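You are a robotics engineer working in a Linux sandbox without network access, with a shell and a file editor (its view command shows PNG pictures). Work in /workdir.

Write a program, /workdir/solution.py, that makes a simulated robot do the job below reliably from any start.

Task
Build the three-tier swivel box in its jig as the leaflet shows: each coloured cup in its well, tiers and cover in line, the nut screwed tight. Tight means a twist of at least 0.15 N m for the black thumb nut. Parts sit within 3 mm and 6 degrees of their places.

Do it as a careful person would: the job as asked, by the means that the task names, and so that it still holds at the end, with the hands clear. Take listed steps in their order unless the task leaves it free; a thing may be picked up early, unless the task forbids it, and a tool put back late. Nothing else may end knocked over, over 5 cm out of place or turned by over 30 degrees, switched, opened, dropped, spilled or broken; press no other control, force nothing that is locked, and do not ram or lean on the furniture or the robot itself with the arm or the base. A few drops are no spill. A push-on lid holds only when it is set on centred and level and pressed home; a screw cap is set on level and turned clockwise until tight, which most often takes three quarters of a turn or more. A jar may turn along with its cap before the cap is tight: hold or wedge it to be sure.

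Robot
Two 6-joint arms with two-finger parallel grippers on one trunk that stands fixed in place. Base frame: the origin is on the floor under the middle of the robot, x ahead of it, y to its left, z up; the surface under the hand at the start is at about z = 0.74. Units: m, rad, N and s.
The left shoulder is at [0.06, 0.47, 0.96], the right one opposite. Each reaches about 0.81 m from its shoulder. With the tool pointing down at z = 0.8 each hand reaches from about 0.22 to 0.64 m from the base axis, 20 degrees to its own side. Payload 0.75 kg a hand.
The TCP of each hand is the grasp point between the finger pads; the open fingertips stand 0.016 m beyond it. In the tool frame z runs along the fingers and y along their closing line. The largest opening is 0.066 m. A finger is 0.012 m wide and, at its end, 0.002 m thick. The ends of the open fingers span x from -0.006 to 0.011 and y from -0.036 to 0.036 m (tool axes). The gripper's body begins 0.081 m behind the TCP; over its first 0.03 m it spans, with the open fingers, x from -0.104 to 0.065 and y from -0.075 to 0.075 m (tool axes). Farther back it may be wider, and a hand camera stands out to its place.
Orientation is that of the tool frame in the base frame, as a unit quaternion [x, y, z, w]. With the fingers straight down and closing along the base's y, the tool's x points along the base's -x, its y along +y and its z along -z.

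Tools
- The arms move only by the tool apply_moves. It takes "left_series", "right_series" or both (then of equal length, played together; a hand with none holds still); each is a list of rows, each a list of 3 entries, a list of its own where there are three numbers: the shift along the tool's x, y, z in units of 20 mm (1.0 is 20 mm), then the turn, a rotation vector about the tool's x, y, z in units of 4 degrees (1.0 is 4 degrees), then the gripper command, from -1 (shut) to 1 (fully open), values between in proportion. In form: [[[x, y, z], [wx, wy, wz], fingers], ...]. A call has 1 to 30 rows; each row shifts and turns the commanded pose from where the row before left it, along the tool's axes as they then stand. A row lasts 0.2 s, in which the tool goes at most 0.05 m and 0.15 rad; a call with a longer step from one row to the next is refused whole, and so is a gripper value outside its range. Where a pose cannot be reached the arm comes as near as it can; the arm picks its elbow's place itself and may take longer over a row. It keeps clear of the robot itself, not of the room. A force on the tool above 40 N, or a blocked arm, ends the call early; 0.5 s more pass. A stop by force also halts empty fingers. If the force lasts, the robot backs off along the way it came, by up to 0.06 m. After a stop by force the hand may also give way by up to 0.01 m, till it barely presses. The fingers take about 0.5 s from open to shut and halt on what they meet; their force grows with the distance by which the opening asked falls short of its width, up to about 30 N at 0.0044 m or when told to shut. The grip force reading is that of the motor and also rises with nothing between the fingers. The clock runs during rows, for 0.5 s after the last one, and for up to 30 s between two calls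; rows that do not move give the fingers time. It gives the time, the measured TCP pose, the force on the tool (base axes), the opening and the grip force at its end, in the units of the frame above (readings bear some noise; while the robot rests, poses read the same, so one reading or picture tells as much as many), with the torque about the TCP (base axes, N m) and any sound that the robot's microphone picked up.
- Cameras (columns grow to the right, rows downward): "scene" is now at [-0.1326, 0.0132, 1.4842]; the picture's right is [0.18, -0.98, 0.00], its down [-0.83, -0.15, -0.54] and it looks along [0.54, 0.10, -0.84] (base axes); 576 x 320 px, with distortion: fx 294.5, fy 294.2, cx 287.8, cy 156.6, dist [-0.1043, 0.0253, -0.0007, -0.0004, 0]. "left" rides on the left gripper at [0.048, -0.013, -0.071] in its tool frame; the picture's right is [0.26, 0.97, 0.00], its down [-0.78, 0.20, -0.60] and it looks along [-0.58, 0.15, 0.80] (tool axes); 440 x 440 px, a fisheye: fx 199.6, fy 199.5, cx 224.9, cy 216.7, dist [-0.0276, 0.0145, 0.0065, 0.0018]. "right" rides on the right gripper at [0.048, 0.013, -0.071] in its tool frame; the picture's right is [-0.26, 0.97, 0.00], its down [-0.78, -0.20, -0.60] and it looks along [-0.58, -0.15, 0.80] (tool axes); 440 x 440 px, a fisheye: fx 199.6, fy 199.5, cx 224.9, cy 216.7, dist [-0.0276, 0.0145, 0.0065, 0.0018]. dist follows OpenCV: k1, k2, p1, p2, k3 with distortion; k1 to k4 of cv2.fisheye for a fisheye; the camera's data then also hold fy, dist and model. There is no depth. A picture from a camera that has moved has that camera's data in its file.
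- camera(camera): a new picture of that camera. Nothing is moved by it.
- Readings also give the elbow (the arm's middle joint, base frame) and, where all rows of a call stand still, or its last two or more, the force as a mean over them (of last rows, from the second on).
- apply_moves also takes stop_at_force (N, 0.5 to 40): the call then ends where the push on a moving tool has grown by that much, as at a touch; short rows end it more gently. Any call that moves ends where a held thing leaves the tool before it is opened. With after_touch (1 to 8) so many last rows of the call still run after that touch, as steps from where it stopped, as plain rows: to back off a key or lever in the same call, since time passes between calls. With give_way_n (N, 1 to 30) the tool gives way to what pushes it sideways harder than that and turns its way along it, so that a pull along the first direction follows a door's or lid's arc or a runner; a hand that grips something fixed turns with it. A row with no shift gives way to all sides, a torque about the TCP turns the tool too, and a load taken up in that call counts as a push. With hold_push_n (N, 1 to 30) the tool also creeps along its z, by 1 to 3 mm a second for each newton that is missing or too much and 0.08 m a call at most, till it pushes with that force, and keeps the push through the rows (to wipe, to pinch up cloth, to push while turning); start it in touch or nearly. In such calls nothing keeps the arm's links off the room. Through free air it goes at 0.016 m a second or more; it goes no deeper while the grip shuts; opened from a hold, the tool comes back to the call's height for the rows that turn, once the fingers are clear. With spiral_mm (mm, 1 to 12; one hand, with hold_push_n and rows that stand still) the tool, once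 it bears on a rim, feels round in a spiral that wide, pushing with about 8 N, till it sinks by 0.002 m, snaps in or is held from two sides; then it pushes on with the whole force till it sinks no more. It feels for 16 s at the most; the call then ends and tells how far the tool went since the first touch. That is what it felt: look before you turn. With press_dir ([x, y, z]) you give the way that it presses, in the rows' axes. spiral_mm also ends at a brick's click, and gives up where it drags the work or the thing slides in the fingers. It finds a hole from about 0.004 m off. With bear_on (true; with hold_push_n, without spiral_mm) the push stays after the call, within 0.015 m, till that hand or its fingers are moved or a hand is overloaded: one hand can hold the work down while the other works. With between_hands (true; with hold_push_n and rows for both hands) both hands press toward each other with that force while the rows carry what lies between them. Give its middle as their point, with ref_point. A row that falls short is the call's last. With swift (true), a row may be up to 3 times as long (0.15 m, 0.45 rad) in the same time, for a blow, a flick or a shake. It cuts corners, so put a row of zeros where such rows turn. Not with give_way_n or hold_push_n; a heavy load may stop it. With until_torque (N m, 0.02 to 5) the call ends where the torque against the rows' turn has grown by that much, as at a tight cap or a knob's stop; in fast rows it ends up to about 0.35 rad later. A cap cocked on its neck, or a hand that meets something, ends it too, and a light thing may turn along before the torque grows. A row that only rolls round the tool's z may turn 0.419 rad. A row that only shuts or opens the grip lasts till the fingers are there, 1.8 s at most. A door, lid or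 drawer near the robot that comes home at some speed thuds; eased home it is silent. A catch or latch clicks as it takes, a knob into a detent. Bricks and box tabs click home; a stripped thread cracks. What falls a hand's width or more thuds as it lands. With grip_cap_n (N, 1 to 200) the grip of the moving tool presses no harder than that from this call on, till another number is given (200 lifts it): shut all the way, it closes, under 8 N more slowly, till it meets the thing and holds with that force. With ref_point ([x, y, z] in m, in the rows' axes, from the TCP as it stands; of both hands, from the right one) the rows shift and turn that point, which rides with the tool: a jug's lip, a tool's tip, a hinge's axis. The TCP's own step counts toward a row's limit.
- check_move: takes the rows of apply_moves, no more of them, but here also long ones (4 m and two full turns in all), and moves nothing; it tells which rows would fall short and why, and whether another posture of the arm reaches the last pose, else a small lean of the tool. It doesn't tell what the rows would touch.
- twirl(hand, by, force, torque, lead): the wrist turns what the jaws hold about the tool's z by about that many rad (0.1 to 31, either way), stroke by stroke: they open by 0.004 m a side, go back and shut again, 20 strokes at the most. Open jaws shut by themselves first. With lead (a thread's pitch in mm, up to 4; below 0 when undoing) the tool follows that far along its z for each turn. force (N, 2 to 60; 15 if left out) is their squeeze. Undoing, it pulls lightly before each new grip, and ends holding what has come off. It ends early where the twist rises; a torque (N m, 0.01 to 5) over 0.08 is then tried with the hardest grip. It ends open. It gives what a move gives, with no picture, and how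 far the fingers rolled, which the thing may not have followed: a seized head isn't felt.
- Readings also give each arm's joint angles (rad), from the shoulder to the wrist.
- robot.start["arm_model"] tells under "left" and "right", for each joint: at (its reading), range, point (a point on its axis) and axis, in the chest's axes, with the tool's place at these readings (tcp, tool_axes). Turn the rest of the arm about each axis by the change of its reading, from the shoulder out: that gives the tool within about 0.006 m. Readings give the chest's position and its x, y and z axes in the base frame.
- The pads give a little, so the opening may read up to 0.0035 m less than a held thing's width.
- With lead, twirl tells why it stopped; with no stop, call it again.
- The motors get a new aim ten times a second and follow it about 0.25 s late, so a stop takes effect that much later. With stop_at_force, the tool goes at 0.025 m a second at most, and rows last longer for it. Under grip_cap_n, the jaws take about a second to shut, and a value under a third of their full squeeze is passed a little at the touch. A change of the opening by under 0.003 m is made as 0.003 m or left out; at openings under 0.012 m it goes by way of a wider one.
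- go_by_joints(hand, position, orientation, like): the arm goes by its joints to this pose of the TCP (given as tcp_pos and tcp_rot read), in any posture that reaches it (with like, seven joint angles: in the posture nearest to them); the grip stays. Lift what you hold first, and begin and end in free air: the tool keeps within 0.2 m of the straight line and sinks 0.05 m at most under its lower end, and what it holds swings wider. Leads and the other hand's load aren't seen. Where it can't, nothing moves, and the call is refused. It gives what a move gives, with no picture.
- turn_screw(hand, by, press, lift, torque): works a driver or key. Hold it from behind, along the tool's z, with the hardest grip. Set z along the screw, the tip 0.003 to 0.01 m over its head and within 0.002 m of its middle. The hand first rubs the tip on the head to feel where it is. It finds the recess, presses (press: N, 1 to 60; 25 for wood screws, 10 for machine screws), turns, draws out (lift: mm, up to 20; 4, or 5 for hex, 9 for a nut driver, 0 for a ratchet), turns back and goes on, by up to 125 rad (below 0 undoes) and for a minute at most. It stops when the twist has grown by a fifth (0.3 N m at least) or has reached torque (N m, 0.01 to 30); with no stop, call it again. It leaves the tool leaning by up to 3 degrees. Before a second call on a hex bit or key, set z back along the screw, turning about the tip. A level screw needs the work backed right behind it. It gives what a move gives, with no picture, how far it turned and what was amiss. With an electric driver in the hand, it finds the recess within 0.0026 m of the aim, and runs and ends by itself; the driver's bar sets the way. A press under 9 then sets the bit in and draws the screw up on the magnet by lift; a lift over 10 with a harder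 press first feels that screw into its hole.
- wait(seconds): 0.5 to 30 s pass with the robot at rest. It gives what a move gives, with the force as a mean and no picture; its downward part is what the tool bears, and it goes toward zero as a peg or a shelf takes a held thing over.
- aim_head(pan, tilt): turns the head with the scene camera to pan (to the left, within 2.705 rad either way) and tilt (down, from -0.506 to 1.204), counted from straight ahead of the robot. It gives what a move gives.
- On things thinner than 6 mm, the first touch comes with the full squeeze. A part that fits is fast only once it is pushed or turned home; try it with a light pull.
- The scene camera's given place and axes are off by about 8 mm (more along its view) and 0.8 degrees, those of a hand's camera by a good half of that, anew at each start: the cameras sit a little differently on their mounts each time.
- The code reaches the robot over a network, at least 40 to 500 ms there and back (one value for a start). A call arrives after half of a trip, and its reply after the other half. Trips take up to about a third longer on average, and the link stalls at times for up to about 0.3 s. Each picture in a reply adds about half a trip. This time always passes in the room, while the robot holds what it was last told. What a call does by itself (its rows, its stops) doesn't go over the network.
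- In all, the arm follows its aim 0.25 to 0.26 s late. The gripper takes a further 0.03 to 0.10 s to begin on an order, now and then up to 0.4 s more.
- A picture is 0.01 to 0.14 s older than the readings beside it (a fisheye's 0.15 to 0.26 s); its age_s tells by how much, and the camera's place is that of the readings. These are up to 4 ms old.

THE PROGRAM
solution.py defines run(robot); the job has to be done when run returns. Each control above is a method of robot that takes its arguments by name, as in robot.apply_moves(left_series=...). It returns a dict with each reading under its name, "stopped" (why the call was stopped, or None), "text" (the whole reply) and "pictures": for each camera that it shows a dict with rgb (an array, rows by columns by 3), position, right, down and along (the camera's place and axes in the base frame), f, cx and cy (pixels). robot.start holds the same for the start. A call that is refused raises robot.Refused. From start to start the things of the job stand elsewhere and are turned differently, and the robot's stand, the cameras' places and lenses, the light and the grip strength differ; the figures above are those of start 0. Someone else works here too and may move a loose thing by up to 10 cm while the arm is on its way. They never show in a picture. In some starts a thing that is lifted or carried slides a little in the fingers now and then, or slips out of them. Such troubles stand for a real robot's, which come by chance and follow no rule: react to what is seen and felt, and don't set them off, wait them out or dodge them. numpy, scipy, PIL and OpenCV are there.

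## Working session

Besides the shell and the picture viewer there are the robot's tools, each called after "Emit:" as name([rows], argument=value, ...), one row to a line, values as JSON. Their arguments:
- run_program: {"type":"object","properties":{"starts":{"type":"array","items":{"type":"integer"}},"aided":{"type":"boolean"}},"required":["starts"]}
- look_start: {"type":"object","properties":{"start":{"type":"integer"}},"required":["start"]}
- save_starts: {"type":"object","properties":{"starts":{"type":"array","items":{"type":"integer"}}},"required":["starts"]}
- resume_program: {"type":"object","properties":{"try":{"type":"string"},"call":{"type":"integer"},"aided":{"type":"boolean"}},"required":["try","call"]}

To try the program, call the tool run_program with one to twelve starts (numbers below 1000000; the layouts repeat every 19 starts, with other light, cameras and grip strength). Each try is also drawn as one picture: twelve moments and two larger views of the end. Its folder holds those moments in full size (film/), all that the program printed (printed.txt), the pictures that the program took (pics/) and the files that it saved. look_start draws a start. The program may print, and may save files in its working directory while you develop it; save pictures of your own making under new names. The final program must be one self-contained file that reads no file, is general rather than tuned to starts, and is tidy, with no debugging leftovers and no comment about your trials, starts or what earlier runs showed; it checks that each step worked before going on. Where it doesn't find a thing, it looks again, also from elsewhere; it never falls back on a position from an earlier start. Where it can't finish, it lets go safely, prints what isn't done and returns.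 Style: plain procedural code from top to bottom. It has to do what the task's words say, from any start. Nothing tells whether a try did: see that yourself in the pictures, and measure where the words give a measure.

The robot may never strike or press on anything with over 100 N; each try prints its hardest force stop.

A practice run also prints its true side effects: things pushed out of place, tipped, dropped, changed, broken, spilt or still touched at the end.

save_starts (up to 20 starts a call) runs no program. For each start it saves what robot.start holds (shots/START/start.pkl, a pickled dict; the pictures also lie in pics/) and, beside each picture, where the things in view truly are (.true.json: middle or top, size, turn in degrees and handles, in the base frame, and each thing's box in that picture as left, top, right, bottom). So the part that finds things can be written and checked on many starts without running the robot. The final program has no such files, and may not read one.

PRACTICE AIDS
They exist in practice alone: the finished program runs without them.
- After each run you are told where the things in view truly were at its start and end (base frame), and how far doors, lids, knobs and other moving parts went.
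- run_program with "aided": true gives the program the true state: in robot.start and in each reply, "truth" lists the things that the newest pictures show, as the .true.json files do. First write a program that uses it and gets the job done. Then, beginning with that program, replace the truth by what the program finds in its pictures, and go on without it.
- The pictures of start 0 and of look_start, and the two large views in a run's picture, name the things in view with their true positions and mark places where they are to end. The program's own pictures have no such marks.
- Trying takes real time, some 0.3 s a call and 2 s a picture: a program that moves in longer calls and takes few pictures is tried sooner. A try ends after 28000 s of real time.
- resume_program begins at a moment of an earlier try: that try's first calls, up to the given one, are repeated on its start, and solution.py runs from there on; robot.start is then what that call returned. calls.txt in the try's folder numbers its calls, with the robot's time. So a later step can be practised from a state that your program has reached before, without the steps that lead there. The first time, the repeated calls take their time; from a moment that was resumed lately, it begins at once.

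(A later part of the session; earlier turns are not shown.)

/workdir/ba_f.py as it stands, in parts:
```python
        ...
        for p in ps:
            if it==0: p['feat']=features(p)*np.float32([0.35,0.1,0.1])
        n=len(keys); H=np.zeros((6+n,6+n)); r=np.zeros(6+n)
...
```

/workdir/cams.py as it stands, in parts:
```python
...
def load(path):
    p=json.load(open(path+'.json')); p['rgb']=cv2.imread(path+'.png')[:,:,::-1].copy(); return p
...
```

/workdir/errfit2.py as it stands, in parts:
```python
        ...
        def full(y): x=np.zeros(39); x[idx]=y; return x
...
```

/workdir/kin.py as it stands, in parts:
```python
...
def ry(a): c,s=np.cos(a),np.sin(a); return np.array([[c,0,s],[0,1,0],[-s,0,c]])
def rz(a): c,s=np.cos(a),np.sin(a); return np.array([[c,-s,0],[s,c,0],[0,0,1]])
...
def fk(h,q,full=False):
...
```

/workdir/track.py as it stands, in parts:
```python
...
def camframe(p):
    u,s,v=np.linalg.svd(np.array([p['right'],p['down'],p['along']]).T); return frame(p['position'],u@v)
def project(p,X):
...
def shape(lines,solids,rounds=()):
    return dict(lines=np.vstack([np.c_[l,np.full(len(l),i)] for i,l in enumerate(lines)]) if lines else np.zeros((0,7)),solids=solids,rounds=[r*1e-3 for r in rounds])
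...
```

```bash
mkdir -p /workdir/src && cd /workdir/src && cat > p1_frames.py <<'EOF'
"""Build the three-tier swivel box in its jig.

Poses are 4x4 matrices in metres; the sizes of things are written in millimetres. The jig, where
it is first seen, fixes the world frame, and each arm is calibrated against it with its own camera.
"""
import cv2
import numpy as np
from scipy.ndimage import gaussian_filter1d
from scipy.optimize import linear_sum_assignment
from scipy.spatial import ConvexHull
from scipy.spatial.transform import Rotation

MM = 0.001
DEG = np.pi / 180
TABLE = 0.74
SIDE = {"right": 1, "left": -1}


# ---------------------------------------------------------------- frames

def frame(position=(0, 0, 0), rotation=np.eye(3)):
    pose = np.eye(4)
    pose[:3, :3] = rotation
    pose[:3, 3] = position
    return pose


def shift(x=0.0, y=0.0, z=0.0):
    return frame((x, y, z))


def turn(axis, angle):
    """Rotation about the x (0), y (1) or z (2) axis."""
    i, j = (axis + 1) % 3, (axis + 2) % 3
    pose = np.eye(4)
    pose[i, i] = pose[j, j] = np.cos(angle)
    pose[j, i] = np.sin(angle)
    pose[i, j] = -pose[j, i]
    return pose


def inv(pose):
    return frame(-pose[:3, :3].T @ pose[:3, 3], pose[:3, :3].T)


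def at(pose, points):
    return np.asarray(points, float) @ pose[:3, :3].T + pose[:3, 3]


def nudge(step):
    """The pose made of a shift and a rotation vector."""
    return frame(step[:3], cv2.Rodrigues(np.array(step[3:], float))[0])


def gap(a, b):
    """The nudge, in a's own axes, that leads from a to b."""
    between = inv(a) @ b
    return np.r_[between[:3, 3], Rotation.from_matrix(between[:3, :3]).as_rotvec()]


def adjoint(pose):
    """Carries a small nudge from the pose's own axes into its parent's."""
    rotation = pose[:3, :3]
    arm = np.cross(pose[:3, 3], rotation.T).T
    return np.block([[rotation, arm], [np.zeros((3, 3)), rotation]])


def spread(millimetres, degrees, about=np.eye(4)):
    """Covariance of a pose that is unsure by so much along and round the axes of `about`."""
    sigma = np.r_[np.broadcast_to(millimetres, 3) * MM, np.broadcast_to(degrees, 3) * DEG]
    root = adjoint(about) * sigma
    return root @ root.T


def wrap(angle):
    return (angle + np.pi) % (2 * np.pi) - np.pi


def yaw_of(pose):
    return np.arctan2(-pose[0, 1], pose[1, 1])


def lean_of(pose):
    return np.arccos(np.clip(pose[2, 2], -1, 1))


def upright(x, y, z, yaw):
    return shift(x, y, z) @ turn(2, yaw)


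def apart(a, b):
    return np.hypot(*(a[:2, 3] - b[:2, 3]))


def pointing(heading, tilt):
    """Fingers down, then swung by `tilt` towards `heading`, the way the hand camera faces."""
    return turn(2, heading) @ turn(1, np.pi - tilt)


# ---------------------------------------------------------------- kinematics

UPPER_ARM = np.hypot(0.06, 0.3)
UPPER_BEND = np.arctan2(0.06, 0.3)
FOREARM = 0.3
WRIST_TO_TCP = 0.1997
JOINT_LOW = np.array([-2.9, -1.6, 0.42, -1.9, 0.25, -2.93])
JOINT_HIGH = np.array([2.9, 1.16, 2.75, 1.9, 2.1, 2.93])


def shoulder(hand):
    return np.array([0.06, -0.47 * SIDE[hand], 0.96])


def forward(hand, q):
    """Tool pose at the joint angles q, and the joints' screw axes as columns."""
    side = SIDE[hand]
    chain = [(2, side, 0, (0, 0, 0)), (1, 1, 0, (0.06, 0, 0.3)), (1, 1, -np.pi / 2, (FOREARM, 0, 0)),
             (0, side, 0, (0, 0, 0)), (1, 1, 0, (0, 0, 0)), (0, side, 0, (WRIST_TO_TCP, 0, 0))]
    pose, points, axes = frame(shoulder(hand)), [], []
    for angle, (axis, sign, zero, link) in zip(q, chain):
        points.append(pose[:3, 3])
        axes.append(sign * pose[:3, axis])
        pose = pose @ turn(axis, sign * angle + zero) @ frame(link)
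    return pose @ turn(1, np.pi / 2), np.c_[np.cross(points, axes), axes].T


def inverse(hand, pose):
    """Joint angles for a tool pose; beyond its reach the arm is stretched towards it."""
    side = SIDE[hand]
    x, y, z = pose[:3, 3] - WRIST_TO_TCP * pose[:3, 2] - shoulder(hand)
    bearing, radius = np.arctan2(y, x), np.hypot(x, y)
    span = np.hypot(radius, z)
    cosine = (UPPER_ARM ** 2 + span ** 2 - FOREARM ** 2) / (2 * UPPER_ARM * span)
    upper = np.arctan2(z, radius) + np.arccos(min(cosine, 1))
    fore = np.arctan2(z - UPPER_ARM * np.sin(upper), radius - UPPER_ARM * np.cos(upper))
    lift = np.pi / 2 - upper - UPPER_BEND
    wrist = turn(1, fore) @ turn(2, -bearing) @ pose @ turn(1, -np.pi / 2)
    return np.array([side * bearing, lift, np.pi / 2 - fore - lift,
                     side * np.arctan2(wrist[1, 0], -wrist[2, 0]), np.arccos(np.clip(wrist[0, 0], -1, 1)),
                     side * np.arctan2(wrist[0, 1], wrist[0, 2])])


def tool_at(arm, q):
    """Where the tool truly is when the joints read q."""
    return frame(arm["errors"][6:9]) @ forward(arm["hand"], q + arm["errors"][:6])[0]


def joints_for(arm, pose):
    """What the joints read when the tool truly is at this pose."""
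    return inverse(arm["hand"], frame(-arm["errors"][6:9]) @ pose) - arm["errors"][:6]


def tool(arm):
    return tool_at(arm, arm["q"])


def joint_room(arm, pose):
    """How far the tightest joint is from its useful limit at this pose; below zero it is out of reach."""
    q = joints_for(arm, pose)
    return min((q - JOINT_LOW).min(), (JOINT_HIGH - q).min(), q[2] + arm["errors"][2] - JOINT_LOW[2])


EOF
cat > p2_shapes.py <<'EOF'
# ---------------------------------------------------------------- shapes
# A shape has sharp edges (rows of point and direction), rounded bodies that show an outline,
# and convex solids that hide what lies behind them. Its origin is under its middle.

TIER_LENGTH, TIER_WIDTH, TIER_HEIGHT, COVER_HEIGHT = 124.0, 50.0, 23.0, 12.0
POST_X, FAR_WELL_X, NEAR_WELL_X = 49.9, -36.9, 9.0
BOARD = (-85, 85, -42.1, 45, 1.5, 13.1)
BOTTOM_TIER = (-62, 62, -25, 25, 13.1, 26.7)
STOP = (-69.5, -52.4, 26.6, 42.3, 13.1, 80.9)
POST_TOP = 101.8
CUP_PROFILE = [(12.4, 0), (14.2, 3), (15.4, 6), (16.1, 10), (16.0, 12.5), (15.4, 15), (14.5, 17)]
COLLAR_PROFILE = [(8.0, 0), (8.6, 0.6), (8.6, 7.2), (8.0, 7.8)]
NUT_PROFILE = [(12, 0), (13.35, 5), (13.35, 16), (12.4, 18.8), (9.6, 21.2), (5.5, 22.8), (2, 23.4)]


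def line(start, end, step=3.0, trim=2.0):
    start, end = np.array(start, float), np.array(end, float)
    length = np.linalg.norm(end - start)
    way = (end - start) / length
    along = np.linspace(trim, length - trim, max(2, int((length - 2 * trim) / step) + 1))
    return np.c_[(start + along[:, None] * way) * MM, np.tile(way, (len(along), 1))]


def ring(x, y, z, radius, count=None):
    angle = np.linspace(0, 2 * np.pi, count or max(14, int(radius * 3)), endpoint=False)
    cos, sin = np.cos(angle), np.sin(angle)
    return np.c_[(x + radius * cos) * MM, (y + radius * sin) * MM, 0 * cos + z * MM, -sin, cos, 0 * cos]


def rim(box, z, trim=2.0):
    ends = [(box[0], box[2], z), (box[1], box[2], z), (box[1], box[3], z), (box[0], box[3], z)]
    return [line(ends[i - 1], ends[i], trim=trim) for i in range(4)]


def uprights(box):
    return [line((x, y, box[4]), (x, y, box[5])) for x in box[:2] for y in box[2:4]]


def corners(box):
    return np.array([(x, y, z) for x in box[:2] for y in box[2:4] for z in box[4:]]) * MM


def lathe(profile, x=0.0, count=48):
    return np.vstack([ring(x, 0, z, radius, count)[:, :3] for radius, z in profile])


def solid(points, grow=-0.3):
    """The planes that bound the convex hull of the points."""
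    planes = np.unique(np.round(ConvexHull(points).equations, 6), axis=0)
    return planes - [0, 0, 0, grow * MM]


def jig_shape():
    post = [(2.7, BOTTOM_TIER[5] + 3), (2.7, POST_TOP - 0.8), (1.9, POST_TOP)]
    edges = rim(BOARD, BOARD[4]) + rim(BOARD, BOARD[5]) + uprights(BOARD)
    edges += rim(STOP, STOP[5]) + uprights(STOP) + rim(BOTTOM_TIER, BOTTOM_TIER[5], 4)
    edges += [ring(x, 0, BOTTOM_TIER[5], 17.55) for x in (FAR_WELL_X, NEAR_WELL_X)]
    edges += [ring(x, y, 14.2, 3.9, 10) for x in (-74.9, 74.9) for y in (17.8, -32.2)]
    solids = [solid(corners(box)) for box in (BOARD, BOTTOM_TIER, STOP)] + [solid(lathe(post, POST_X, 8))]
    return {"edges": np.vstack(edges), "rounds": [lathe(post, POST_X, 24)], "solids": solids}


def slab_shape(height, wells):
    box = (-TIER_LENGTH / 2, TIER_LENGTH / 2, -TIER_WIDTH / 2, TIER_WIDTH / 2, 0.7, height)
    edges = rim(box, box[4], 4) + rim(box, height, 4) + [ring(POST_X, 0, height, 3.0)]
    edges += [ring(x, 0, height, 17.55) for x in wells]
    return {"edges": np.vstack(edges), "rounds": [], "solids": [solid(corners(box))], "body": corners(box),
            "height": height * MM, "width": TIER_WIDTH * MM, "round": False}


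def turned_shape(profile, bore):
    height = profile[-1][1]
    body = lathe(profile, count=12)
    return {"edges": ring(0, 0, height, bore) if bore else np.zeros((0, 6)), "rounds": [lathe(profile)],
            "solids": [], "body": body, "height": height * MM,
            "width": 2 * max(radius for radius, _ in profile) * MM, "round": True}


def finger_shape(opening):
    """The edges of both fingers that the hand camera sees, in the tool frame."""
    edges = []
    for side in (-1, 1):
        near, far, back, outer, heel = [(x, side * (opening / MM / 2 + y), z) for x, y, z in (
            (7.2, 0, 16), (-1.6, 0, 16), (-23.8, 6.15, -45), (7.9, 2.33, 16), (17.4, 23.3, -32))]
        edges += [line(near, far, 0.5, 1.5), line(far, back, 1.5, 3), line(outer, heel, 1.5, 3)]
    return {"edges": np.vstack(edges), "rounds": [], "solids": []}


JIG = jig_shape()
SHAPES = {"tier": slab_shape(TIER_HEIGHT, (FAR_WELL_X, NEAR_WELL_X)), "cover": slab_shape(COVER_HEIGHT, ()),
          "cup": turned_shape(CUP_PROFILE, 10.5), "collar": turned_shape(COLLAR_PROFILE, 2.95),
          "nut": turned_shape(NUT_PROFILE, None)}
for _shape in SHAPES.values():
    _shape["hull"] = solid(_shape["body"], 1.0)

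# One finger, its y counted outward from its pad, and the body of the gripper.
FINGER = [np.array(piece) * MM for piece in (
    [(x, y, z) for x, z, ys in ((7.9, 16, (0, 2.4)), (-2, 16, (0, 2.4)), (17.4, -32, (5, 24)), (-26, -50, (7, 26)))
     for y in ys],
    [(x, y, z) for y in (5, 29) for x, z in ((17, -32), (23, -38), (24, -45), (20, -53), (14, -56), (-27, -54),
                                             (-27, -45))])] + [corners((-26, 16, 7, 36, -80, -52))]
FINGER_SOLIDS = {side: [solid(piece * [1, side, 1], 1.2) for piece in FINGER] for side in (-1, 1)}
PALM_SOLID = solid(corners((-110, 10, -90, 90, -110, -66)), 0)


EOF
cat > p3_track.py <<'EOF'
# ---------------------------------------------------------------- fitting shapes to pictures

FISHEYE_RADIUS = 208


def project(picture, points):
    """Pixels of points given in the camera's frame."""
    x, y, z = np.moveaxis(points, -1, 0)
    d = picture["dist"]
    if picture["model"] == "fisheye":
        radius = np.hypot(x, y) + 1e-12
        angle = np.arctan2(radius, z)
        a2 = angle * angle
        scale = angle * (1 + a2 * (d[0] + a2 * (d[1] + a2 * (d[2] + a2 * d[3])))) / radius
        u, v = scale * x, scale * y
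    else:
        x, y = x / z, y / z
        r2 = x * x + y * y
        scale = 1 + r2 * (d[0] + r2 * (d[1] + r2 * d[4]))
        u = x * scale + 2 * d[2] * x * y + d[3] * (r2 + 2 * x * x)
        v = y * scale + 2 * d[3] * x * y + d[2] * (r2 + 2 * y * y)
    return np.stack([picture["f"] * u + picture["cx"], picture["fy"] * v + picture["cy"]], -1)


def in_view(picture, pixels):
    height, width = picture["rgb"].shape[:2]
    inside = (pixels > 4).all(-1) & (pixels < [width - 5, height - 5]).all(-1)
    if picture["model"] == "fisheye":
        inside &= np.hypot(pixels[..., 0] - picture["cx"], pixels[..., 1] - picture["cy"]) < FISHEYE_RADIUS
    return inside


def given_pose(picture):
    u, _, v = np.linalg.svd(np.array([picture["right"], picture["down"], picture["along"]]).T)
    return frame(picture["position"], u @ v)


def hidden(points, eye, planes):
    """Which points a convex solid hides from the eye."""
    start = planes[:, :3] @ eye + planes[:, 3]
    slope = (points - eye) @ planes[:, :3].T
    meet = -start / np.where(slope == 0, 1e-12, slope)
    return np.where(slope < 0, meet, 0).max(1).clip(0) < np.where(slope >= 0, meet, 1).min(1).clip(None, 1)


def silhouette(points, eye, step=1.5 * MM):
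    """The outline of a convex body as seen from the eye, as rows of point and direction."""
    view = points.mean(0) - eye
    view /= np.linalg.norm(view)
    rays = points - eye
    flat = rays @ np.linalg.svd(view[None])[2][1:].T / (rays @ view)[:, None]
    loop = points[cv2.convexHull(np.float32(flat * 1000), returnPoints=False)[:, 0]]
    loop = np.vstack([loop, loop[:1]])
    length = np.r_[0, np.cumsum(np.linalg.norm(np.cross(np.diff(loop, axis=0), view), axis=1))]
    along = np.arange(0, length[-1], step) + np.array([[-0.6 * step], [0], [0.6 * step]])
    before, here, after = np.stack([np.interp(along % length[-1], length, c) for c in loop.T], -1)
    return np.c_[here, (after - before) / np.linalg.norm(after - before, axis=1)[:, None]]


def outline(picture, shape, pose, blocks):
    """Visible edge points of a shape at `pose` (camera frame), with their pixels and normals."""
    eye = inv(pose)[:3, 3]
    edges = np.vstack([shape["edges"]] + [silhouette(body, eye) for body in shape["rounds"]])
    for planes in shape["solids"]:
        edges = edges[~hidden(edges[:, :3], eye, planes)]
    for place, planes in blocks:
        local = inv(place)
        edges = edges[~hidden(at(local @ pose, edges[:, :3]), local[:3, 3], planes)]
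    points = at(pose, edges[:, :3])
    pixels = project(picture, points)
    way = (project(picture, at(pose, edges[:, :3] + 1e-4 * edges[:, 3:])) - pixels) / 1e-4
    size = np.linalg.norm(way, axis=1)
    good = in_view(picture, pixels) & (points[:, 2] > 0.01)
    good &= size > 0.3 * picture["f"] / np.linalg.norm(points, axis=1)
    return edges[good, :3], pixels[good], way[good, ::-1] * [-1, 1] / size[good, None]


def features(picture):
    """Brightness and two colour contrasts, all logarithmic so that the light matters little."""
    if "features" not in picture:
        red, green, blue = np.moveaxis(np.log(picture["rgb"].astype(np.float32) + 40), 2, 0)
        picture["features"] = np.dstack([(red + green + blue) / 3, 0.8 * (blue - red), green - (red + blue) / 2])
    return picture["features"]


def edges_across(picture, pixels, normals, reach):
    """Offsets and strengths of the four best edges along each normal."""
    steps = np.arange(-reach - 2, reach + 2.01, 0.5)
    profile = 0
    for aside in (-1.5, -0.5, 0.5, 1.5):
        spots = np.float32((pixels + aside * normals[:, ::-1] * [1, -1])[:, None] + steps[:, None] * normals[:, None])
        profile = profile + cv2.remap(features(picture), spots, None, cv2.INTER_CUBIC, None, cv2.BORDER_REPLICATE)
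    slope = np.linalg.norm(gaussian_filter1d(profile / 2, 1.2, axis=1, order=1)[:, 3:-3], axis=2)
    before, here, after = slope[:, :-2], slope[:, 1:-1], slope[:, 2:]
    peaks = np.where((here > before) & (here >= after), here, 0)
    offsets = steps[4:-4] + 0.25 * (before - after) / np.minimum(before - 2 * here + after, -1e-9)
    best = np.argsort(-peaks, axis=1)[:, :4]
    strengths = np.take_along_axis(peaks, best, 1)
    return np.where(strengths > 0, np.take_along_axis(offsets, best, 1), 99), strengths


def pixel_slopes(picture, pose, points):
    """How the points' pixels move with each of the six nudges of the pose."""
    moved = np.array([project(picture, at(pose @ nudge(step), points)) for step in np.eye(7, 6) * 1e-5])
    return np.moveaxis(moved[:6] - moved[6], 0, -1) / 1e-5


def refine(picture, shape, guess, doubt, blocks, start=None, reaches=(4, 2.5, 2)):
    """The pose near `guess` that lays the shape's edges best on the picture's; None if it is out of sight."""
    prior = np.linalg.inv(doubt)
    pose = guess if start is None else start
    for reach in reaches:
        points, pixels, normals = outline(picture, shape, pose, blocks)
        if len(points) < 12:
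            return None
        offsets, strengths = edges_across(picture, pixels, normals, reach)
        slopes = np.einsum("nk,nkj->nj", normals, pixel_slopes(picture, pose, points))
        belief = strengths ** 2 / (strengths ** 2 + 0.04 ** 2) * (0.3 + 0.7 * strengths / (strengths[:, :1] + 1e-9))
        so_far, step = gap(guess, pose), np.zeros(6)
        for sigma in np.geomspace(reach / 2, max(0.45, reach / 6), 6):
            weights = belief * np.exp(-0.5 * ((offsets - (slopes @ step)[:, None]) / sigma) ** 2)
            weights /= weights.sum(1, keepdims=True) + 0.1
            trust = 0.25 / max(sigma, 0.5) ** 2
            info = trust * slopes.T @ (slopes * weights.sum(1)[:, None])
            step = np.linalg.solve(info + prior, trust * slopes.T @ (weights * offsets).sum(1) - prior @ so_far)
        pose = pose @ nudge(step)
    off = gap(guess, pose)
    return {"pose": pose, "info": info, "pull": prior @ off, "surprise": off @ prior @ off,
            "score": weights.sum(1).mean(), "points": points, "weights": weights.sum(1)}


def edge_maps(picture):
    """For twelve directions, how much each pixel looks like an edge across that direction."""
    if "edge maps" not in picture:
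        smooth = cv2.GaussianBlur(features(picture), (0, 0), 0.8)
        gx, gy = cv2.Sobel(smooth, -1, 1, 0) / 8, cv2.Sobel(smooth, -1, 0, 1) / 8
        xx, xy, yy = (gx * gx).sum(2), (gx * gy).sum(2), (gy * gy).sum(2)
        strength = np.sqrt(xx + yy) / (np.sqrt(xx + yy) + 0.05)
        agree = [((xx - yy) * np.cos(a) + 2 * xy * np.sin(a)) / (xx + yy + 1e-9) for a in np.arange(12) * np.pi / 6]
        picture["edge maps"] = np.float32([cv2.GaussianBlur(a.clip(0, 1) ** 4 * strength, (0, 0), 1) for a in agree])
    return picture["edge maps"]


def search(picture, shape, guess, doubt, blocks, draws=3000, tries=3):
    """Like refine, but first tries many poses within the doubt."""
    points, pixels, normals = outline(picture, shape, guess, blocks)
    if len(points) < 12:
        return None
    points, pixels, normals = [rows[::max(1, len(rows) // 150)] for rows in (points, pixels, normals)]
    maps = edge_maps(picture)
    layer = np.round(np.arctan2(normals[:, 1], normals[:, 0]) * 12 / np.pi).astype(int)[:, None] % 12
    root = np.linalg.cholesky(doubt)
    slopes = np.float32(pixel_slopes(picture, guess, points) @ root)
    random = np.random.default_rng(0)
    pool = 1.2 * random.normal(size=(1, draws, 6))
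    for scatter in (0.5, 0.3, 0.2, 0.1, 0):
        flat = pool.reshape(-1, 6)
        u, v = np.moveaxis(np.float32(pixels[:, :, None] + 0.5) + slopes @ np.float32(flat.T), 1, 0).astype(np.int32)
        rates = maps[layer, v.clip(0, maps.shape[1] - 1), u.clip(0, maps.shape[2] - 1)].mean(0)
        rates = (rates - 0.002 * (flat ** 2).sum(1)).reshape(len(pool), -1)
        if len(pool) == 1:
            leaders = flat[np.argsort(-rates[0])[:30]]
        else:
            leaders = pool[np.arange(len(pool)), rates.argmax(1)][np.argsort(-rates.max(1))]
        pool = leaders[:, None] + scatter * random.normal(size=(30, 30, 6)) * np.linspace(0, 1.4, 30)[:, None]
    fits, tried = [], []
    for leader in leaders:
        across = np.einsum("nk,nkj,j->n", normals, slopes, leader)
        if len(tried) < tries and all(np.std(across - other) > 1.2 for other in tried):
            tried.append(across)
            fits.append(refine(picture, shape, guess, doubt, blocks, guess @ nudge(root @ leader)))
    return max(filter(None, fits), key=lambda fit: fit["score"] - 0.003 * fit["surprise"], default=None)


EOF
cat > p4_move.py <<'EOF'
# ---------------------------------------------------------------- moving

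FULL_OPENING = 0.066
FRICTION_LAG = np.array([2.5, 20, 6.5, 2.5, 3.5, 3]) / 1000


def sag(hand, q):
    """How far each joint hangs beyond its command under the arm's own weight."""
    upper, fore = np.sin(q[1] + UPPER_BEND), np.sin(q[1] + q[2])
    tip = forward(hand, q * [0, 1, 1, 1, 1, 1])[0][0, 2]
    return np.array([0, 12 * upper + 16 * fore + 2 * tip, 5 * fore + tip, 0, 4 * tip, 0]) / 1000


def read_pose(reply, hand):
    return frame(reply[hand + "_tcp_pos"], Rotation.from_quat(reply[hand + "_tcp_rot"]).as_matrix())


def note_readings(arm, reply):
    """Keep the joint angles, sharpened by the finer reading of the tool's place, and the opening."""
    hand = arm["hand"]
    q = np.delete(reply[hand + "_joint angles"], 2)
    pose, screws = forward(hand, q)
    slopes = screws[:3] + np.cross(screws[3:].T, pose[:3, 3]).T
    miss = reply[hand + "_tcp_pos"] - pose[:3, 3]
    arm["q"] = q + slopes.T @ np.linalg.solve(slopes @ slopes.T + 0.04 * np.eye(3), miss)
    arm["opening"] = reply[hand + "_gripper_width"]


def new_arm(robot, hand):
    command = read_pose(robot.start, hand)
    arm = {"robot": robot, "hand": hand, "command": command, "grip": 1.0, "bias": np.zeros(6), "held": None,
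           "errors": np.zeros(15), "sightings": []}
    note_readings(arm, robot.start)
    arm["given mount"] = inv(forward(hand, arm["q"])[0]) @ given_pose(robot.start["pictures"][hand])
    return arm


def between(arm, start, end, step=0.03, swing=0.11):
    """Poses from start to end. The wrist goes straight and the hand turns the way its last joint allows."""
    wrists = [at(pose, (0, 0, -WRIST_TO_TCP)) for pose in (start, end)]
    bearings = [np.arctan2(*(wrist - shoulder(arm["hand"]))[1::-1]) for wrist in wrists]
    headings = [bearing + wrap(yaw_of(pose) - bearing) for bearing, pose in zip(bearings, (start, end))]
    leans = [turn(2, -heading) @ frame(rotation=pose[:3, :3]) for heading, pose in zip(headings, (start, end))]
    change, swivel = gap(*leans), headings[1] - headings[0]
    distance = max(np.linalg.norm(wrists[1] - wrists[0]), np.linalg.norm(end[:3, 3] - start[:3, 3]))
    count = int(max(1, np.ceil(distance / step), np.ceil(np.hypot(swivel, np.linalg.norm(change)) / swing)))
    return [frame(wrists[0] + share * (wrists[1] - wrists[0])) @ turn(2, headings[0] + share * swivel) @ leans[0]
            @ nudge(share * change) @ shift(z=WRIST_TO_TCP) for share in np.arange(1, count + 1) / count]


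def rows_to(command, goal, grip):
    """Rows of apply_moves that lead from one commanded pose to the next, with the pose after each."""
    step = gap(command, goal)
    count = int(max(1, np.ceil(np.linalg.norm(step[:3]) / 0.048), np.ceil(np.linalg.norm(step[3:]) / 0.145)))
    poses = [command @ nudge(step * k / count) for k in range(count + 1)]
    steps = [gap(a, b) for a, b in zip(poses, poses[1:])]
    return [([list(s[:3] / 0.02), list(s[3:] / (4 * DEG)), grip], pose) for s, pose in zip(steps, poses[1:])]


def follow(arm, poses, rest=0, slack=0.0012, **options):
    """Lead the tool through true poses. Each joint is commanded ahead by what friction and weight hold it back."""
    hand, start = arm["hand"], arm["q"]
    lead = inverse(hand, arm["command"]) - start + sag(hand, start)
    rows, command, before, way = [], arm["command"], start, np.zeros(6)
    for pose in poses:
        q = joints_for(arm, pose)
        moving = np.abs(q - before) > slack / len(poses)
        way = np.where(moving, np.sign(q - before), way)
        lead = np.where(moving, way * FRICTION_LAG - arm["bias"], lead)
        aim = np.clip(q - sag(hand, q) + lead, JOINT_LOW - 0.1, JOINT_HIGH + 0.05)
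        rows += rows_to(command, forward(hand, aim)[0], arm["grip"])
        command, before = rows[-1][1], q
    rows += rows_to(command, command, arm["grip"]) * rest
    for first in range(0, len(rows), 30):
        reply = arm["robot"].apply_moves(**{hand + "_series": [row for row, _ in rows[first:first + 30]]}, **options)
        arm["command"] = rows[first:first + 30][-1][1]
        note_readings(arm, reply)
        if reply["stopped"]:
            arm["command"] = forward(hand, arm["q"] - sag(hand, arm["q"]) - arm["bias"])[0]
            return reply["stopped"]
    lag = arm["q"] - inverse(hand, arm["command"]) - sag(hand, arm["q"])
    arm["bias"] = np.where((arm["q"] - start) * way > 0.002, lag + way * FRICTION_LAG,
                           np.clip(arm["bias"], lag - FRICTION_LAG, lag + FRICTION_LAG))
    return None


def move(arm, goal, step=0.03, **options):
    return follow(arm, between(arm, tool(arm), goal, step), **options)


def miss(arm, goal, point=np.eye(4)):
    """How far a point that rides with the tool is from where the goal would put it."""
    return (tool(arm) @ point)[:3, 3] - (goal @ point)[:3, 3]


def settle(arm, goal, within=0.7 * MM, point=np.eye(4), tries=5):
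    """Correct the pose until the point is that near sideways, and twice that in height."""
    for _ in range(tries):
        if np.linalg.norm(miss(arm, goal, point) * [1, 1, 0.5]) < within:
            return True
        move(arm, goal, rest=1, slack=0.0006)
    return np.linalg.norm(miss(arm, goal, point) * [1, 1, 0.5]) < within


def set_fingers(arm, opening, **options):
    arm["grip"] = float(np.clip(2 * opening / FULL_OPENING - 1, -1, 1))
    rows = [[[0, 0, 0], [0, 0, 0], arm["grip"]]]
    note_readings(arm, arm["robot"].apply_moves(**{arm["hand"] + "_series": rows}, **options))


EOF
cat > p5_calib.py <<'EOF'
# ---------------------------------------------------------------- calibration
# An arm's errors are six joint offsets, a shift of its shoulder and a nudge of its camera.

def fit_mount(arm, picture):
    """Find the camera's true seat from the open fingers in its picture."""
    picture = dict(picture, features=features(dict(picture)) * np.float32([0.35, 0.1, 0.1]))
    doubt = spread((2.8, 2.8, 7), 0.35, arm["given mount"])
    fit = search(picture, finger_shape(arm["opening"]), inv(arm["given mount"]), doubt, [], tries=4)
    good = fit is not None and fit["score"] > 0.55
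    arm["mount"] = inv(fit["pose"]) if good else arm["given mount"]
    if good:
        doubt = np.linalg.inv(np.linalg.inv(doubt) + fit["info"]) + spread(0.4, 0.1)
    carry = adjoint(inv(arm["mount"]))
    arm["prior"] = np.diag(np.r_[3.5 * DEG, np.full(5, 2.5 * DEG), 0.02, 0.02, 0.006, np.zeros(6)] ** 2)
    arm["prior"][9:, 9:] = carry @ doubt @ carry.T
    arm["doubt"] = arm["prior"]
    return good


def camera_at(arm, q):
    """The camera's true pose, and how it moves (in world axes) with each of the arm's errors."""
    errors = arm["errors"]
    pose, screws = forward(arm["hand"], q + errors[:6])
    base = frame(errors[6:9])
    camera = base @ pose @ arm["mount"] @ nudge(errors[9:])
    return camera, np.c_[adjoint(base) @ screws, np.eye(6, 3), adjoint(camera)]


def take_picture(arm):
    """A hand camera's picture, with its true pose, the doubt about that, and what the hand itself hides."""
    picture = dict(arm["robot"].camera(camera=arm["hand"])["pictures"][arm["hand"]])
    q = inverse(arm["hand"], given_pose(picture) @ inv(arm["given mount"]))
    picture["q"] = arm["q"] = arm["q"] + wrap(q - arm["q"])
    place_picture(arm, picture)
    seat = inv(picture["pose"]) @ picture["tool"]
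    picture["blocks"] = [(seat, PALM_SOLID)] + [(seat @ shift(y=side * arm["opening"] / 2), planes)
                                               for side in (-1, 1) for planes in FINGER_SOLIDS[side]]
    return picture


def place_picture(arm, picture):
    picture["pose"], slopes = camera_at(arm, picture["q"])
    picture["tool"] = tool_at(arm, picture["q"])
    picture["doubt"] = slopes @ arm["doubt"] @ slopes.T + spread(0.4, 0.15, picture["tool"])


def doubt_at(picture, pose):
    """The camera's doubt, as doubt about a thing at this pose."""
    carry = adjoint(inv(pose))
    return carry @ picture["doubt"] @ carry.T


def calibrate(arm, jig, picture, fit):
    """Add a sighting of the jig, and solve for the errors that explain all sightings best."""
    soften = np.linalg.inv(np.eye(6) + fit["info"] @ spread(0.3, 0.1, inv(jig) @ picture["tool"]))
    arm["sightings"].append((picture["q"], fit["pose"], soften @ fit["info"], soften @ fit["pull"]))
    prior = np.linalg.inv(arm["prior"])
    for stage in range(4):
        info, pull = prior, -prior @ arm["errors"]
        for q, seen, weight, bias in arm["sightings"]:
            camera, slopes = camera_at(arm, q)
            slopes = -adjoint(inv(jig)) @ slopes
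            off = gap(seen, inv(camera) @ jig)
            trust = 1 / (1 + off @ weight @ off / 20) if stage > 1 else 1
            info = info + trust * slopes.T @ weight @ slopes
            pull = pull + trust * slopes.T @ (bias - weight @ off)
        arm["doubt"] = np.linalg.inv(info)
        arm["errors"] = arm["errors"] + arm["doubt"] @ pull
    place_picture(arm, picture)


EOF
cd /workdir; cat src/p[1-5]*.py > core.py; python3 -c "
import time;t=time.time()
from core import *
print(time.time()-t)
import kin,pickle
q=np.array([.7,.5,1.1,.3,1.2,-.8])
for h in SIDE:
    T,S=forward(h,q); print(np.abs(T[:3,3]-kin.fk(h,q)[0]).max(),np.abs(T[:3,:3]-kin.fk(h,q)[1]).max(),np.abs(inverse(h,T)-q).max())
    T2=forward(h,q+1e-6*np.arange(6))[0]; print(np.abs(adjoint(T)@gap(T,T2)-S@np.arange(6)*1e-6).max())
print(np.abs(pointing(.3,.4)[:3,:3]-kin.rz(.3)@kin.ry(-.4)@kin.DOWN).max(), yaw_of(pointing(.3,.4)))
MO=pickle.load(open('mounts.pkl','rb'))
class R: pass
for s in range(0,19,3):
    r=R(); r.start=pickle.load(open(f'shots/{s}/start.pkl','rb'))
    for h in SIDE:
        a=new_arm(r,h); t=time.time(); g=fit_mount(a,r.start['pictures'][h]); print(s,h,g,(gap(a['mount'],inv(MO[s,h]))*1000).round(1),(np.sqrt(np.diag(a['prior']))[9:]*1000).round(1),round(time.time()-t,2))
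"
```

```text
0.441084623336792
0.0 0.0 4.440892098500626e-16
1.527194474870043e-11
0.0 0.0 4.440892098500626e-16
1.527194474870043e-11
0.0 0.3
0 right True [ 0.1 -0.1  0.2 -0.1 -0.6  0.1] [0.6 0.5 0.5 3.9 4.4 2.3] 0.14
0 left True [-0.2 -0.2  0.3  0.7  2.  -0.9] [0.6 0.5 0.5 3.8 4.4 2.3] 0.09
3 right True [ 0.2 -0.1  0.2  0.1 -2.  -0.8] [0.6 0.5 0.5 4.  4.3 2.3] 0.1
3 left True [ 0.  -0.1  0.1 -0.3  0.2  0.5] [0.6 0.5 0.4 3.7 4.2 2.2] 0.11
6 right True [ 0.3  0.   0.2  1.4 -3.2 -0.1] [0.6 0.5 0.5 4.  4.3 2.3] 0.1
6 left True [ 0.1 -0.1  0.1 -0.2 -0.9 -0.4] [0.5 0.5 0.4 3.6 4.  2.2] 0.1
9 right True [ 0.1  0.1  0.1  1.4 -0.9 -1.1] [0.6 0.5 0.5 3.9 4.5 2.4] 0.1
9 left True [ 0.2 -0.1  0.1 -0.4 -1.7  0.1] [0.5 0.5 0.4 3.6 3.9 2.2] 0.09
12 right True [-0.1  0.   0.1  0.9  1.1  0.3] [0.6 0.5 0.5 3.7 4.2 2.2] 0.09
12 left True [ 0.1  0.   0.1  1.1 -0.2  1.5] [0.6 0.5 0.5 3.9 4.2 2.3] 0.1
15 right True [-0.   0.1  0.   2.3 -0.1 -0.5] [0.5 0.5 0.4 3.5 3.9 2.2] 0.09
15 left True [ 0.1 -0.1  0.1 -0.6 -1.3 -0.4] [0.5 0.5 0.4 3.7 4.  2.2] 0.09
18 right True [-0.1 -0.3  0.2 -3.   0.8  0.4] [0.6 0.5 0.5 4.  4.4 2.4] 0.09
18 left True [ 0.1 -0.   0.1  0.5 -0.6 -0.1] [0.6 0.5 0.5 3.8 4.3 2.4] 0.09
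```

```bash
cd /workdir; cat > harness.py <<'EOF'


# ---- development harness
import pickle, traceback, time, copy
LOG = []
STATE = {}


def _light(x):
    if isinstance(x, dict):
        return {k: _light(v) for k, v in x.items() if k not in ("rgb", "features", "edge maps", "robot", "blocks", "views", "sightings", "maps", "seen", "heights")}
    if isinstance(x, (list, tuple)):
        return type(x)(_light(v) for v in x)
    return x.copy() if isinstance(x, np.ndarray) else x


class Proxy:
    def __init__(s, robot):
        s._r = robot; s.start = robot.start; s.Refused = robot.Refused; s.n = getattr(s, "n", 0); s.last = robot.start; s.truth = robot.start.get("truth")

    def __getattr__(s, name):
        f = getattr(s._r, name)
        def call(**kw):
            r = f(**kw); s.n += 1
            for p in (r.get("pictures") or {}).values():
                p["call"] = s.n
            if "t" in r: s.last = r
            if r.get("truth"): s.truth = r["truth"]
            LOG.append(dict(kind="call", n=s.n, name=name, args=kw, reply=_light(r)))
            extra = [l for l in r["text"].split("\n") if l.split(":")[0] not in r and "joints allow" not in l and l != "taken" and "mean force" not in l and not l.startswith("truth")]
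            if r["stopped"] or extra: print("!!", s.n, name, r["stopped"], str(extra)[:300])
            return r
        return call


def note(kind, **kw):
    LOG.append(dict(_light(kw), kind=kind, n=STATE["robot"].n))


def snapshot(tag, thing):
    def strip(x):
        if isinstance(x, dict):
            return {k: (None if k == "robot" else strip(v)) for k, v in x.items() if k not in ("rgb", "features", "edge maps")}
        return x
    LOG.append(dict(kind="snap", tag=tag, n=STATE["robot"].n, data=pickle.dumps(strip(thing))))


def things(robot):
    t = robot.truth
    return t["things"] if isinstance(t, dict) else t


def _spy(name):
    inner = globals()[name]
    def spy(picture, shape, guess, *a, **k):
        STATE["depth"] = STATE.get("depth", 0) + 1
        fit = inner(picture, shape, guess, *a, **k)
        STATE["depth"] -= 1
        if STATE["depth"] == 0:
            what = "jig" if shape is JIG else next((n for n, s in SHAPES.items() if s is shape), "other")
            note("fit", call=picture.get("call"), what=what, guess=guess, fit=fit, cam=picture.get("pose"), tool=picture.get("tool"))
        return fit
    globals()[name] = spy


_spy("refine"); _spy("search")
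_run = run


def run(robot):
    STATE["robot"] = Proxy(robot); STATE["robot"].n = globals().get("RESUME_AT", 0)
    try:
        _run(STATE["robot"])
    except Exception:
        print(traceback.format_exc()[-900:])
    finally:
        print("calls", STATE["robot"].n, "t", STATE["robot"].last["t"], "cpu", round(time.process_time()))
        pickle.dump(LOG, open("log.pkl", "wb"))
EOF
cat > e1.py <<'EOF'
def view_pose(arm, target, distance, swivel, tilt):
    bearing = np.arctan2(*(target - shoulder(arm["hand"]))[1::-1])
    for more in np.arange(0, 50, 5) * DEG:
        pose = frame(target) @ turn(2, bearing) @ turn(1, -more) @ pointing(swivel, tilt)
        pose = pose @ turn(1, -8 * DEG) @ shift(z=-distance) @ turn(1, 8 * DEG) @ frame(-arm["mount"][:3, 3])
        if joint_room(arm, pose) > 0.08:
            return pose


def park(arm):
    move(arm, shift(0.25, -0.42 * SIDE[arm["hand"]], 1.05) @ pointing(0, 0), step=0.045)


def calibrate_arm(arm, jig):
    middle = at(jig, (0, 0, 0.03))
    for distance, swivel, tilt in ((0.28, 0, 0), (0.22, 70, 0), (0.2, 0, 35), (0.22, -70, 0), (0.17, -130, 0)):
        pose = view_pose(arm, middle, distance, swivel * DEG * SIDE[arm["hand"]], tilt * DEG)
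        if pose is None or pose[2, 3] < 0.875: print("skip"); continue
        move(arm, pose, rest=2)
        picture = take_picture(arm)
        guess = inv(picture["pose"]) @ jig
        fit = search(picture, JIG, guess, doubt_at(picture, jig), picture["blocks"], 20000, 5)
        print(arm["hand"][0], round(fit["score"], 2), round(fit["surprise"], 1), (gap(guess, fit["pose"]) * 1000).round(0).astype(int))
        if fit["score"] > 0.6:
            calibrate(arm, jig, picture, fit)


def run(robot):
    t = [t for t in things(robot) if t["name"] == "bottom tier"][0]
    jig = upright(*t["centre"][:2], TABLE, t["yaw"] * DEG)
    arms = {hand: new_arm(robot, hand) for hand in SIDE}
    for hand, arm in arms.items():
        fit_mount(arm, robot.start["pictures"][hand])
        park(arm)
    robot.aim_head(pan=0.0, tilt=0.9)
    robot.wait(seconds=0.5)
    robot.camera(camera="scene")
    for hand, arm in arms.items():
        calibrate_arm(arm, jig)
        for x, y in ((-0.13, 0.1), (0.09, 0.1), (0.09, 0.3), (-0.13, 0.3)):
            target = jig[:3, 3] + (x, -y * SIDE[hand], 0)
            bearing = np.arctan2(*(target - shoulder(hand))[1::-1])
            move(arm, view_pose(arm, target, 0.27, -bearing, (15 if x > 0 else 0) * DEG), rest=2)
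            note("survey", picture=take_picture(arm))
        park(arm)
    snapshot("calibrated", {"arms": arms, "jig": jig})
    for hand, arm in arms.items():
        print(hand, (arm["errors"] * 1000).round(0).astype(int))
EOF
cat src/p[1-5]*.py e1.py harness.py > solution.py; python3 -c "import solution"
```

```text
(no output)
```

Emit:
run_program(starts=[0,4,7], aided=true)

```text
start 0: the program ran to its end; ended at 65 s after 39 calls; force stops 0; side effects: none; picture: runs/008_start0/film.png
truly, at the start (base frame, m): pale tier middle [0.544, 0.073, 0.751], turned 164.0 degrees; dark tier middle [0.498, -0.336, 0.751], turned -18.0 degrees; swivel cover middle [0.369, -0.339, 0.746], turned -113.0 degrees; little lacquered cup middle [0.593, -0.182, 0.748], turned -72.0 degrees; little lacquered cup middle [0.42, 0.304, 0.748], turned -126.0 degrees; little lacquered cup middle [0.414, -0.169, 0.748], turned -60.0 degrees; little lacquered cup middle [0.492, -0.238, 0.748], turned -30.0 degrees; little lacquered cup middle [0.373, 0.193, 0.748], turned 122.0 degrees; little lacquered cup middle [0.356, -0.072, 0.748], turned 14.0 degrees; brass collar middle [0.408, -0.094, 0.744], turned -38.0 degrees; black thumb nut middle [0.312, -0.178, 0.752], turned 66.0 degrees; bottom tier middle [0.5, -0.07, 0.793], turned -90.0 degrees
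truly, at the end (base frame, m): pale tier middle [0.544, 0.073, 0.751], turned 164.0 degrees; dark tier middle [0.498, -0.336, 0.751], turned -18.0 degrees; swivel cover middle [0.369, -0.339, 0.746], turned -113.0 degrees; little lacquered cup middle [0.593, -0.182, 0.748], turned -72.0 degrees; little lacquered cup middle [0.42, 0.304, 0.748], turned -126.0 degrees; little lacquered cup middle [0.414, -0.169, 0.748], turned -60.0 degrees; little lacquered cup middle [0.492, -0.238, 0.748], turned -30.0 degrees; little lacquered cup middle [0.373, 0.193, 0.748], turned 122.0 degrees; little lacquered cup middle [0.356, -0.072, 0.748], turned 14.0 degrees; brass collar middle [0.408, -0.094, 0.744], turned -38.0 degrees; black thumb nut middle [0.312, -0.178, 0.752], turned 66.0 degrees; grooved post middle [0.55, -0.562, 0.797], turned -90.0 degrees; stepped roof middle [0.4, -0.69, 0.769], turned -90.0 degrees; grooved post middle [0.55, -0.627, 0.797], turned 0.0 degrees
truly, parts that move: door lever turns from 0 (shut) to 40 (open) degrees: -0 at the start, -0 to -0 on the way, -0 at the end
r 0.84 1.4 [ 15 -10  -3 -39 -36  12]
r 0.81 2.7 [ 0  0 -1 -7 -1  0]
r 0.86 11.9 [ 1  3 -1 -4  4 -4]
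r 0.85 4.6 [ 0  2  1  1 -1 -2]
skip
l 0.79 1.2 [-11  -8  -9 -50   4   8]
l 0.85 1.8 [0 1 1 0 0 2]
l 0.82 2.8 [ 2  1  0  2 -1  0]
l 0.78 3.5 [ 1  0  1 -3  3  2]
skip
right [ 10   3   2 -15 -63  25  -9  -2   3  -1   0   0   1   1   0]
left [ 23  10 -12 -45 -34  18  -4   2   4   0   0   0  -1   0   0]
calls 39 t 65.2 cpu 3

start 4: the program ran to its end; ended at 74 s after 39 calls; force stops 0; side effects: none; picture: runs/008_start4/film.png
truly, at the start (base frame, m): pale tier middle [0.518, 0.229, 0.751], turned -88.0 degrees; dark tier middle [0.632, -0.188, 0.751], turned -110.0 degrees; swivel cover middle [0.528, -0.234, 0.746], turned 100.0 degrees; little lacquered cup middle [0.461, -0.008, 0.748], turned 9.0 degrees; little lacquered cup middle [0.357, 0.113, 0.748], turned 172.0 degrees; little lacquered cup middle [0.722, 0.327, 0.748], turned 132.0 degrees; little lacquered cup middle [0.42, 0.24, 0.748], turned -52.0 degrees; little lacquered cup middle [0.436, 0.067, 0.748], turned -145.0 degrees; little lacquered cup middle [0.402, 0.185, 0.748], turned 93.0 degrees; black thumb nut middle [0.411, -0.173, 0.752], turned 179.0 degrees; bottom tier middle [0.55, 0.03, 0.793], turned -90.0 degrees
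truly, at the end (base frame, m): pale tier middle [0.518, 0.229, 0.751], turned -88.0 degrees; dark tier middle [0.632, -0.188, 0.751], turned -110.0 degrees; swivel cover middle [0.528, -0.234, 0.746], turned 100.0 degrees; little lacquered cup middle [0.461, -0.008, 0.748], turned 9.0 degrees; little lacquered cup middle [0.357, 0.113, 0.748], turned 172.0 degrees; little lacquered cup middle [0.722, 0.327, 0.748], turned 132.0 degrees; little lacquered cup middle [0.42, 0.24, 0.748], turned -52.0 degrees; little lacquered cup middle [0.436, 0.067, 0.748], turned -145.0 degrees; little lacquered cup middle [0.402, 0.185, 0.748], turned 93.0 degrees; black thumb nut middle [0.411, -0.173, 0.752], turned 179.0 degrees; stepped roof middle [0.45, -0.59, 0.769], turned -90.0 degrees; grooved post middle [0.6, -0.462, 0.797], turned -90.0 degrees
truly, parts that move: door lever turns from 0 (shut) to 40 (open) degrees: -0 at the start, -0 to -0 on the way, -0 at the end
r 0.82 1.3 [ -9   2   3  12  32 -39]
r 0.86 2.7 [ 1  0  1  5  1 -5]
r 0.85 2.0 [-1  0  0 -4  1  2]
r 0.82 0.4 [0 0 0 0 0 0]
skip
l 0.85 1.1 [ 0  8 -1 33 10 16]
l 0.84 2.8 [-2  1  0  3  7  2]
l 0.84 2.9 [ 1  0  0 -4 -8 -4]
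l 0.82 0.8 [ 1  0  0  1 -2  0]
skip
right [ 15   5  -4  -8  32 -27  12  -5   3   0   0   0  -2   2   1]
left [12  0 -3 29 26  0 12 10  2  0  0  0 -5  2  0]
calls 39 t 73.6 cpu 3

start 7: the program ran to its end; ended at 61 s after 39 calls; force stops 0; side effects: none; picture: runs/008_start7/film.png
truly, at the start (base frame, m): pale tier middle [0.532, 0.227, 0.751], turned -171.0 degrees; dark tier middle [0.437, -0.237, 0.751], turned 84.0 degrees; swivel cover middle [0.252, -0.276, 0.746], turned -153.0 degrees; little lacquered cup middle [0.28, 0.345, 0.748], turned 71.0 degrees; little lacquered cup middle [0.257, 0.15, 0.748], turned -167.0 degrees; little lacquered cup middle [0.48, -0.042, 0.748], turned -101.0 degrees; little lacquered cup middle [0.413, -0.138, 0.748], turned 95.0 degrees; little lacquered cup middle [0.31, -0.104, 0.748], turned 101.0 degrees; little lacquered cup middle [0.285, 0.059, 0.748], turned 53.0 degrees; brass collar middle [0.264, -0.054, 0.744], turned 168.0 degrees; black thumb nut middle [0.28, -0.161, 0.752], turned 118.0 degrees; bottom tier middle [0.4, -0.02, 0.793], turned -90.0 degrees; leaflet middle [0.632, -0.082, 0.873], turned -92.0 degrees; grooved post middle [0.45, -0.512, 0.797], turned -90.0 degrees; grooved post middle [0.45, -0.578, 0.797], turned 0.0 degrees
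truly, at the end (base frame, m): pale tier middle [0.532, 0.227, 0.751], turned -171.0 degrees; dark tier middle [0.437, -0.237, 0.751], turned 84.0 degrees; swivel cover middle [0.252, -0.276, 0.746], turned -153.0 degrees; little lacquered cup middle [0.28, 0.345, 0.748], turned 71.0 degrees; little lacquered cup middle [0.257, 0.15, 0.748], turned -167.0 degrees; little lacquered cup middle [0.48, -0.042, 0.748], turned -101.0 degrees; little lacquered cup middle [0.413, -0.138, 0.748], turned 95.0 degrees; little lacquered cup middle [0.31, -0.104, 0.748], turned 101.0 degrees; little lacquered cup middle [0.285, 0.059, 0.748], turned 53.0 degrees; brass collar middle [0.264, -0.054, 0.744], turned 168.0 degrees; black thumb nut middle [0.28, -0.161, 0.752], turned 118.0 degrees; grooved post middle [0.45, -0.512, 0.797], turned -90.0 degrees; grooved post middle [0.45, -0.578, 0.797], turned 0.0 degrees; stepped roof middle [0.3, -0.64, 0.769], turned -90.0 degrees; grooved post middle [0.45, -0.642, 0.797], turned -90.0 degrees; post holder middle [0.45, -0.61, 0.75], turned -90.0 degrees
truly, parts that move: door lever turns from 0 (shut) to 40 (open) degrees: -0 at the start, -0 to -0 on the way, -0 at the end
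r 0.84 1.1 [ -9   2   1  -1  13 -53]
r 0.8 4.5 [-1 -2 -1  5  6  1]
r 0.81 4.1 [ 4 -2  0  7  4  0]
r 0.82 2.5 [ 1 -1  0  0  0 -2]
skip
l 0.83 1.9 [ -1  11  -2  50  25 -45]
l 0.79 7.1 [ 2  2  0  3  0 -2]
l 0.78 8.0 [-2  1  1  7 -6  0]
l 0.82 3.2 [ 0 -1  0 -4  0  2]
skip
right [  4   1  -2  -4  21 -49   5  -2  -1   1   0   0   1   0   0]
left [ 3  0 -1 42 14 55 10  9  2 -1  0  0 -2 -2 -2]
calls 39 t 61.1 cpu 3
```

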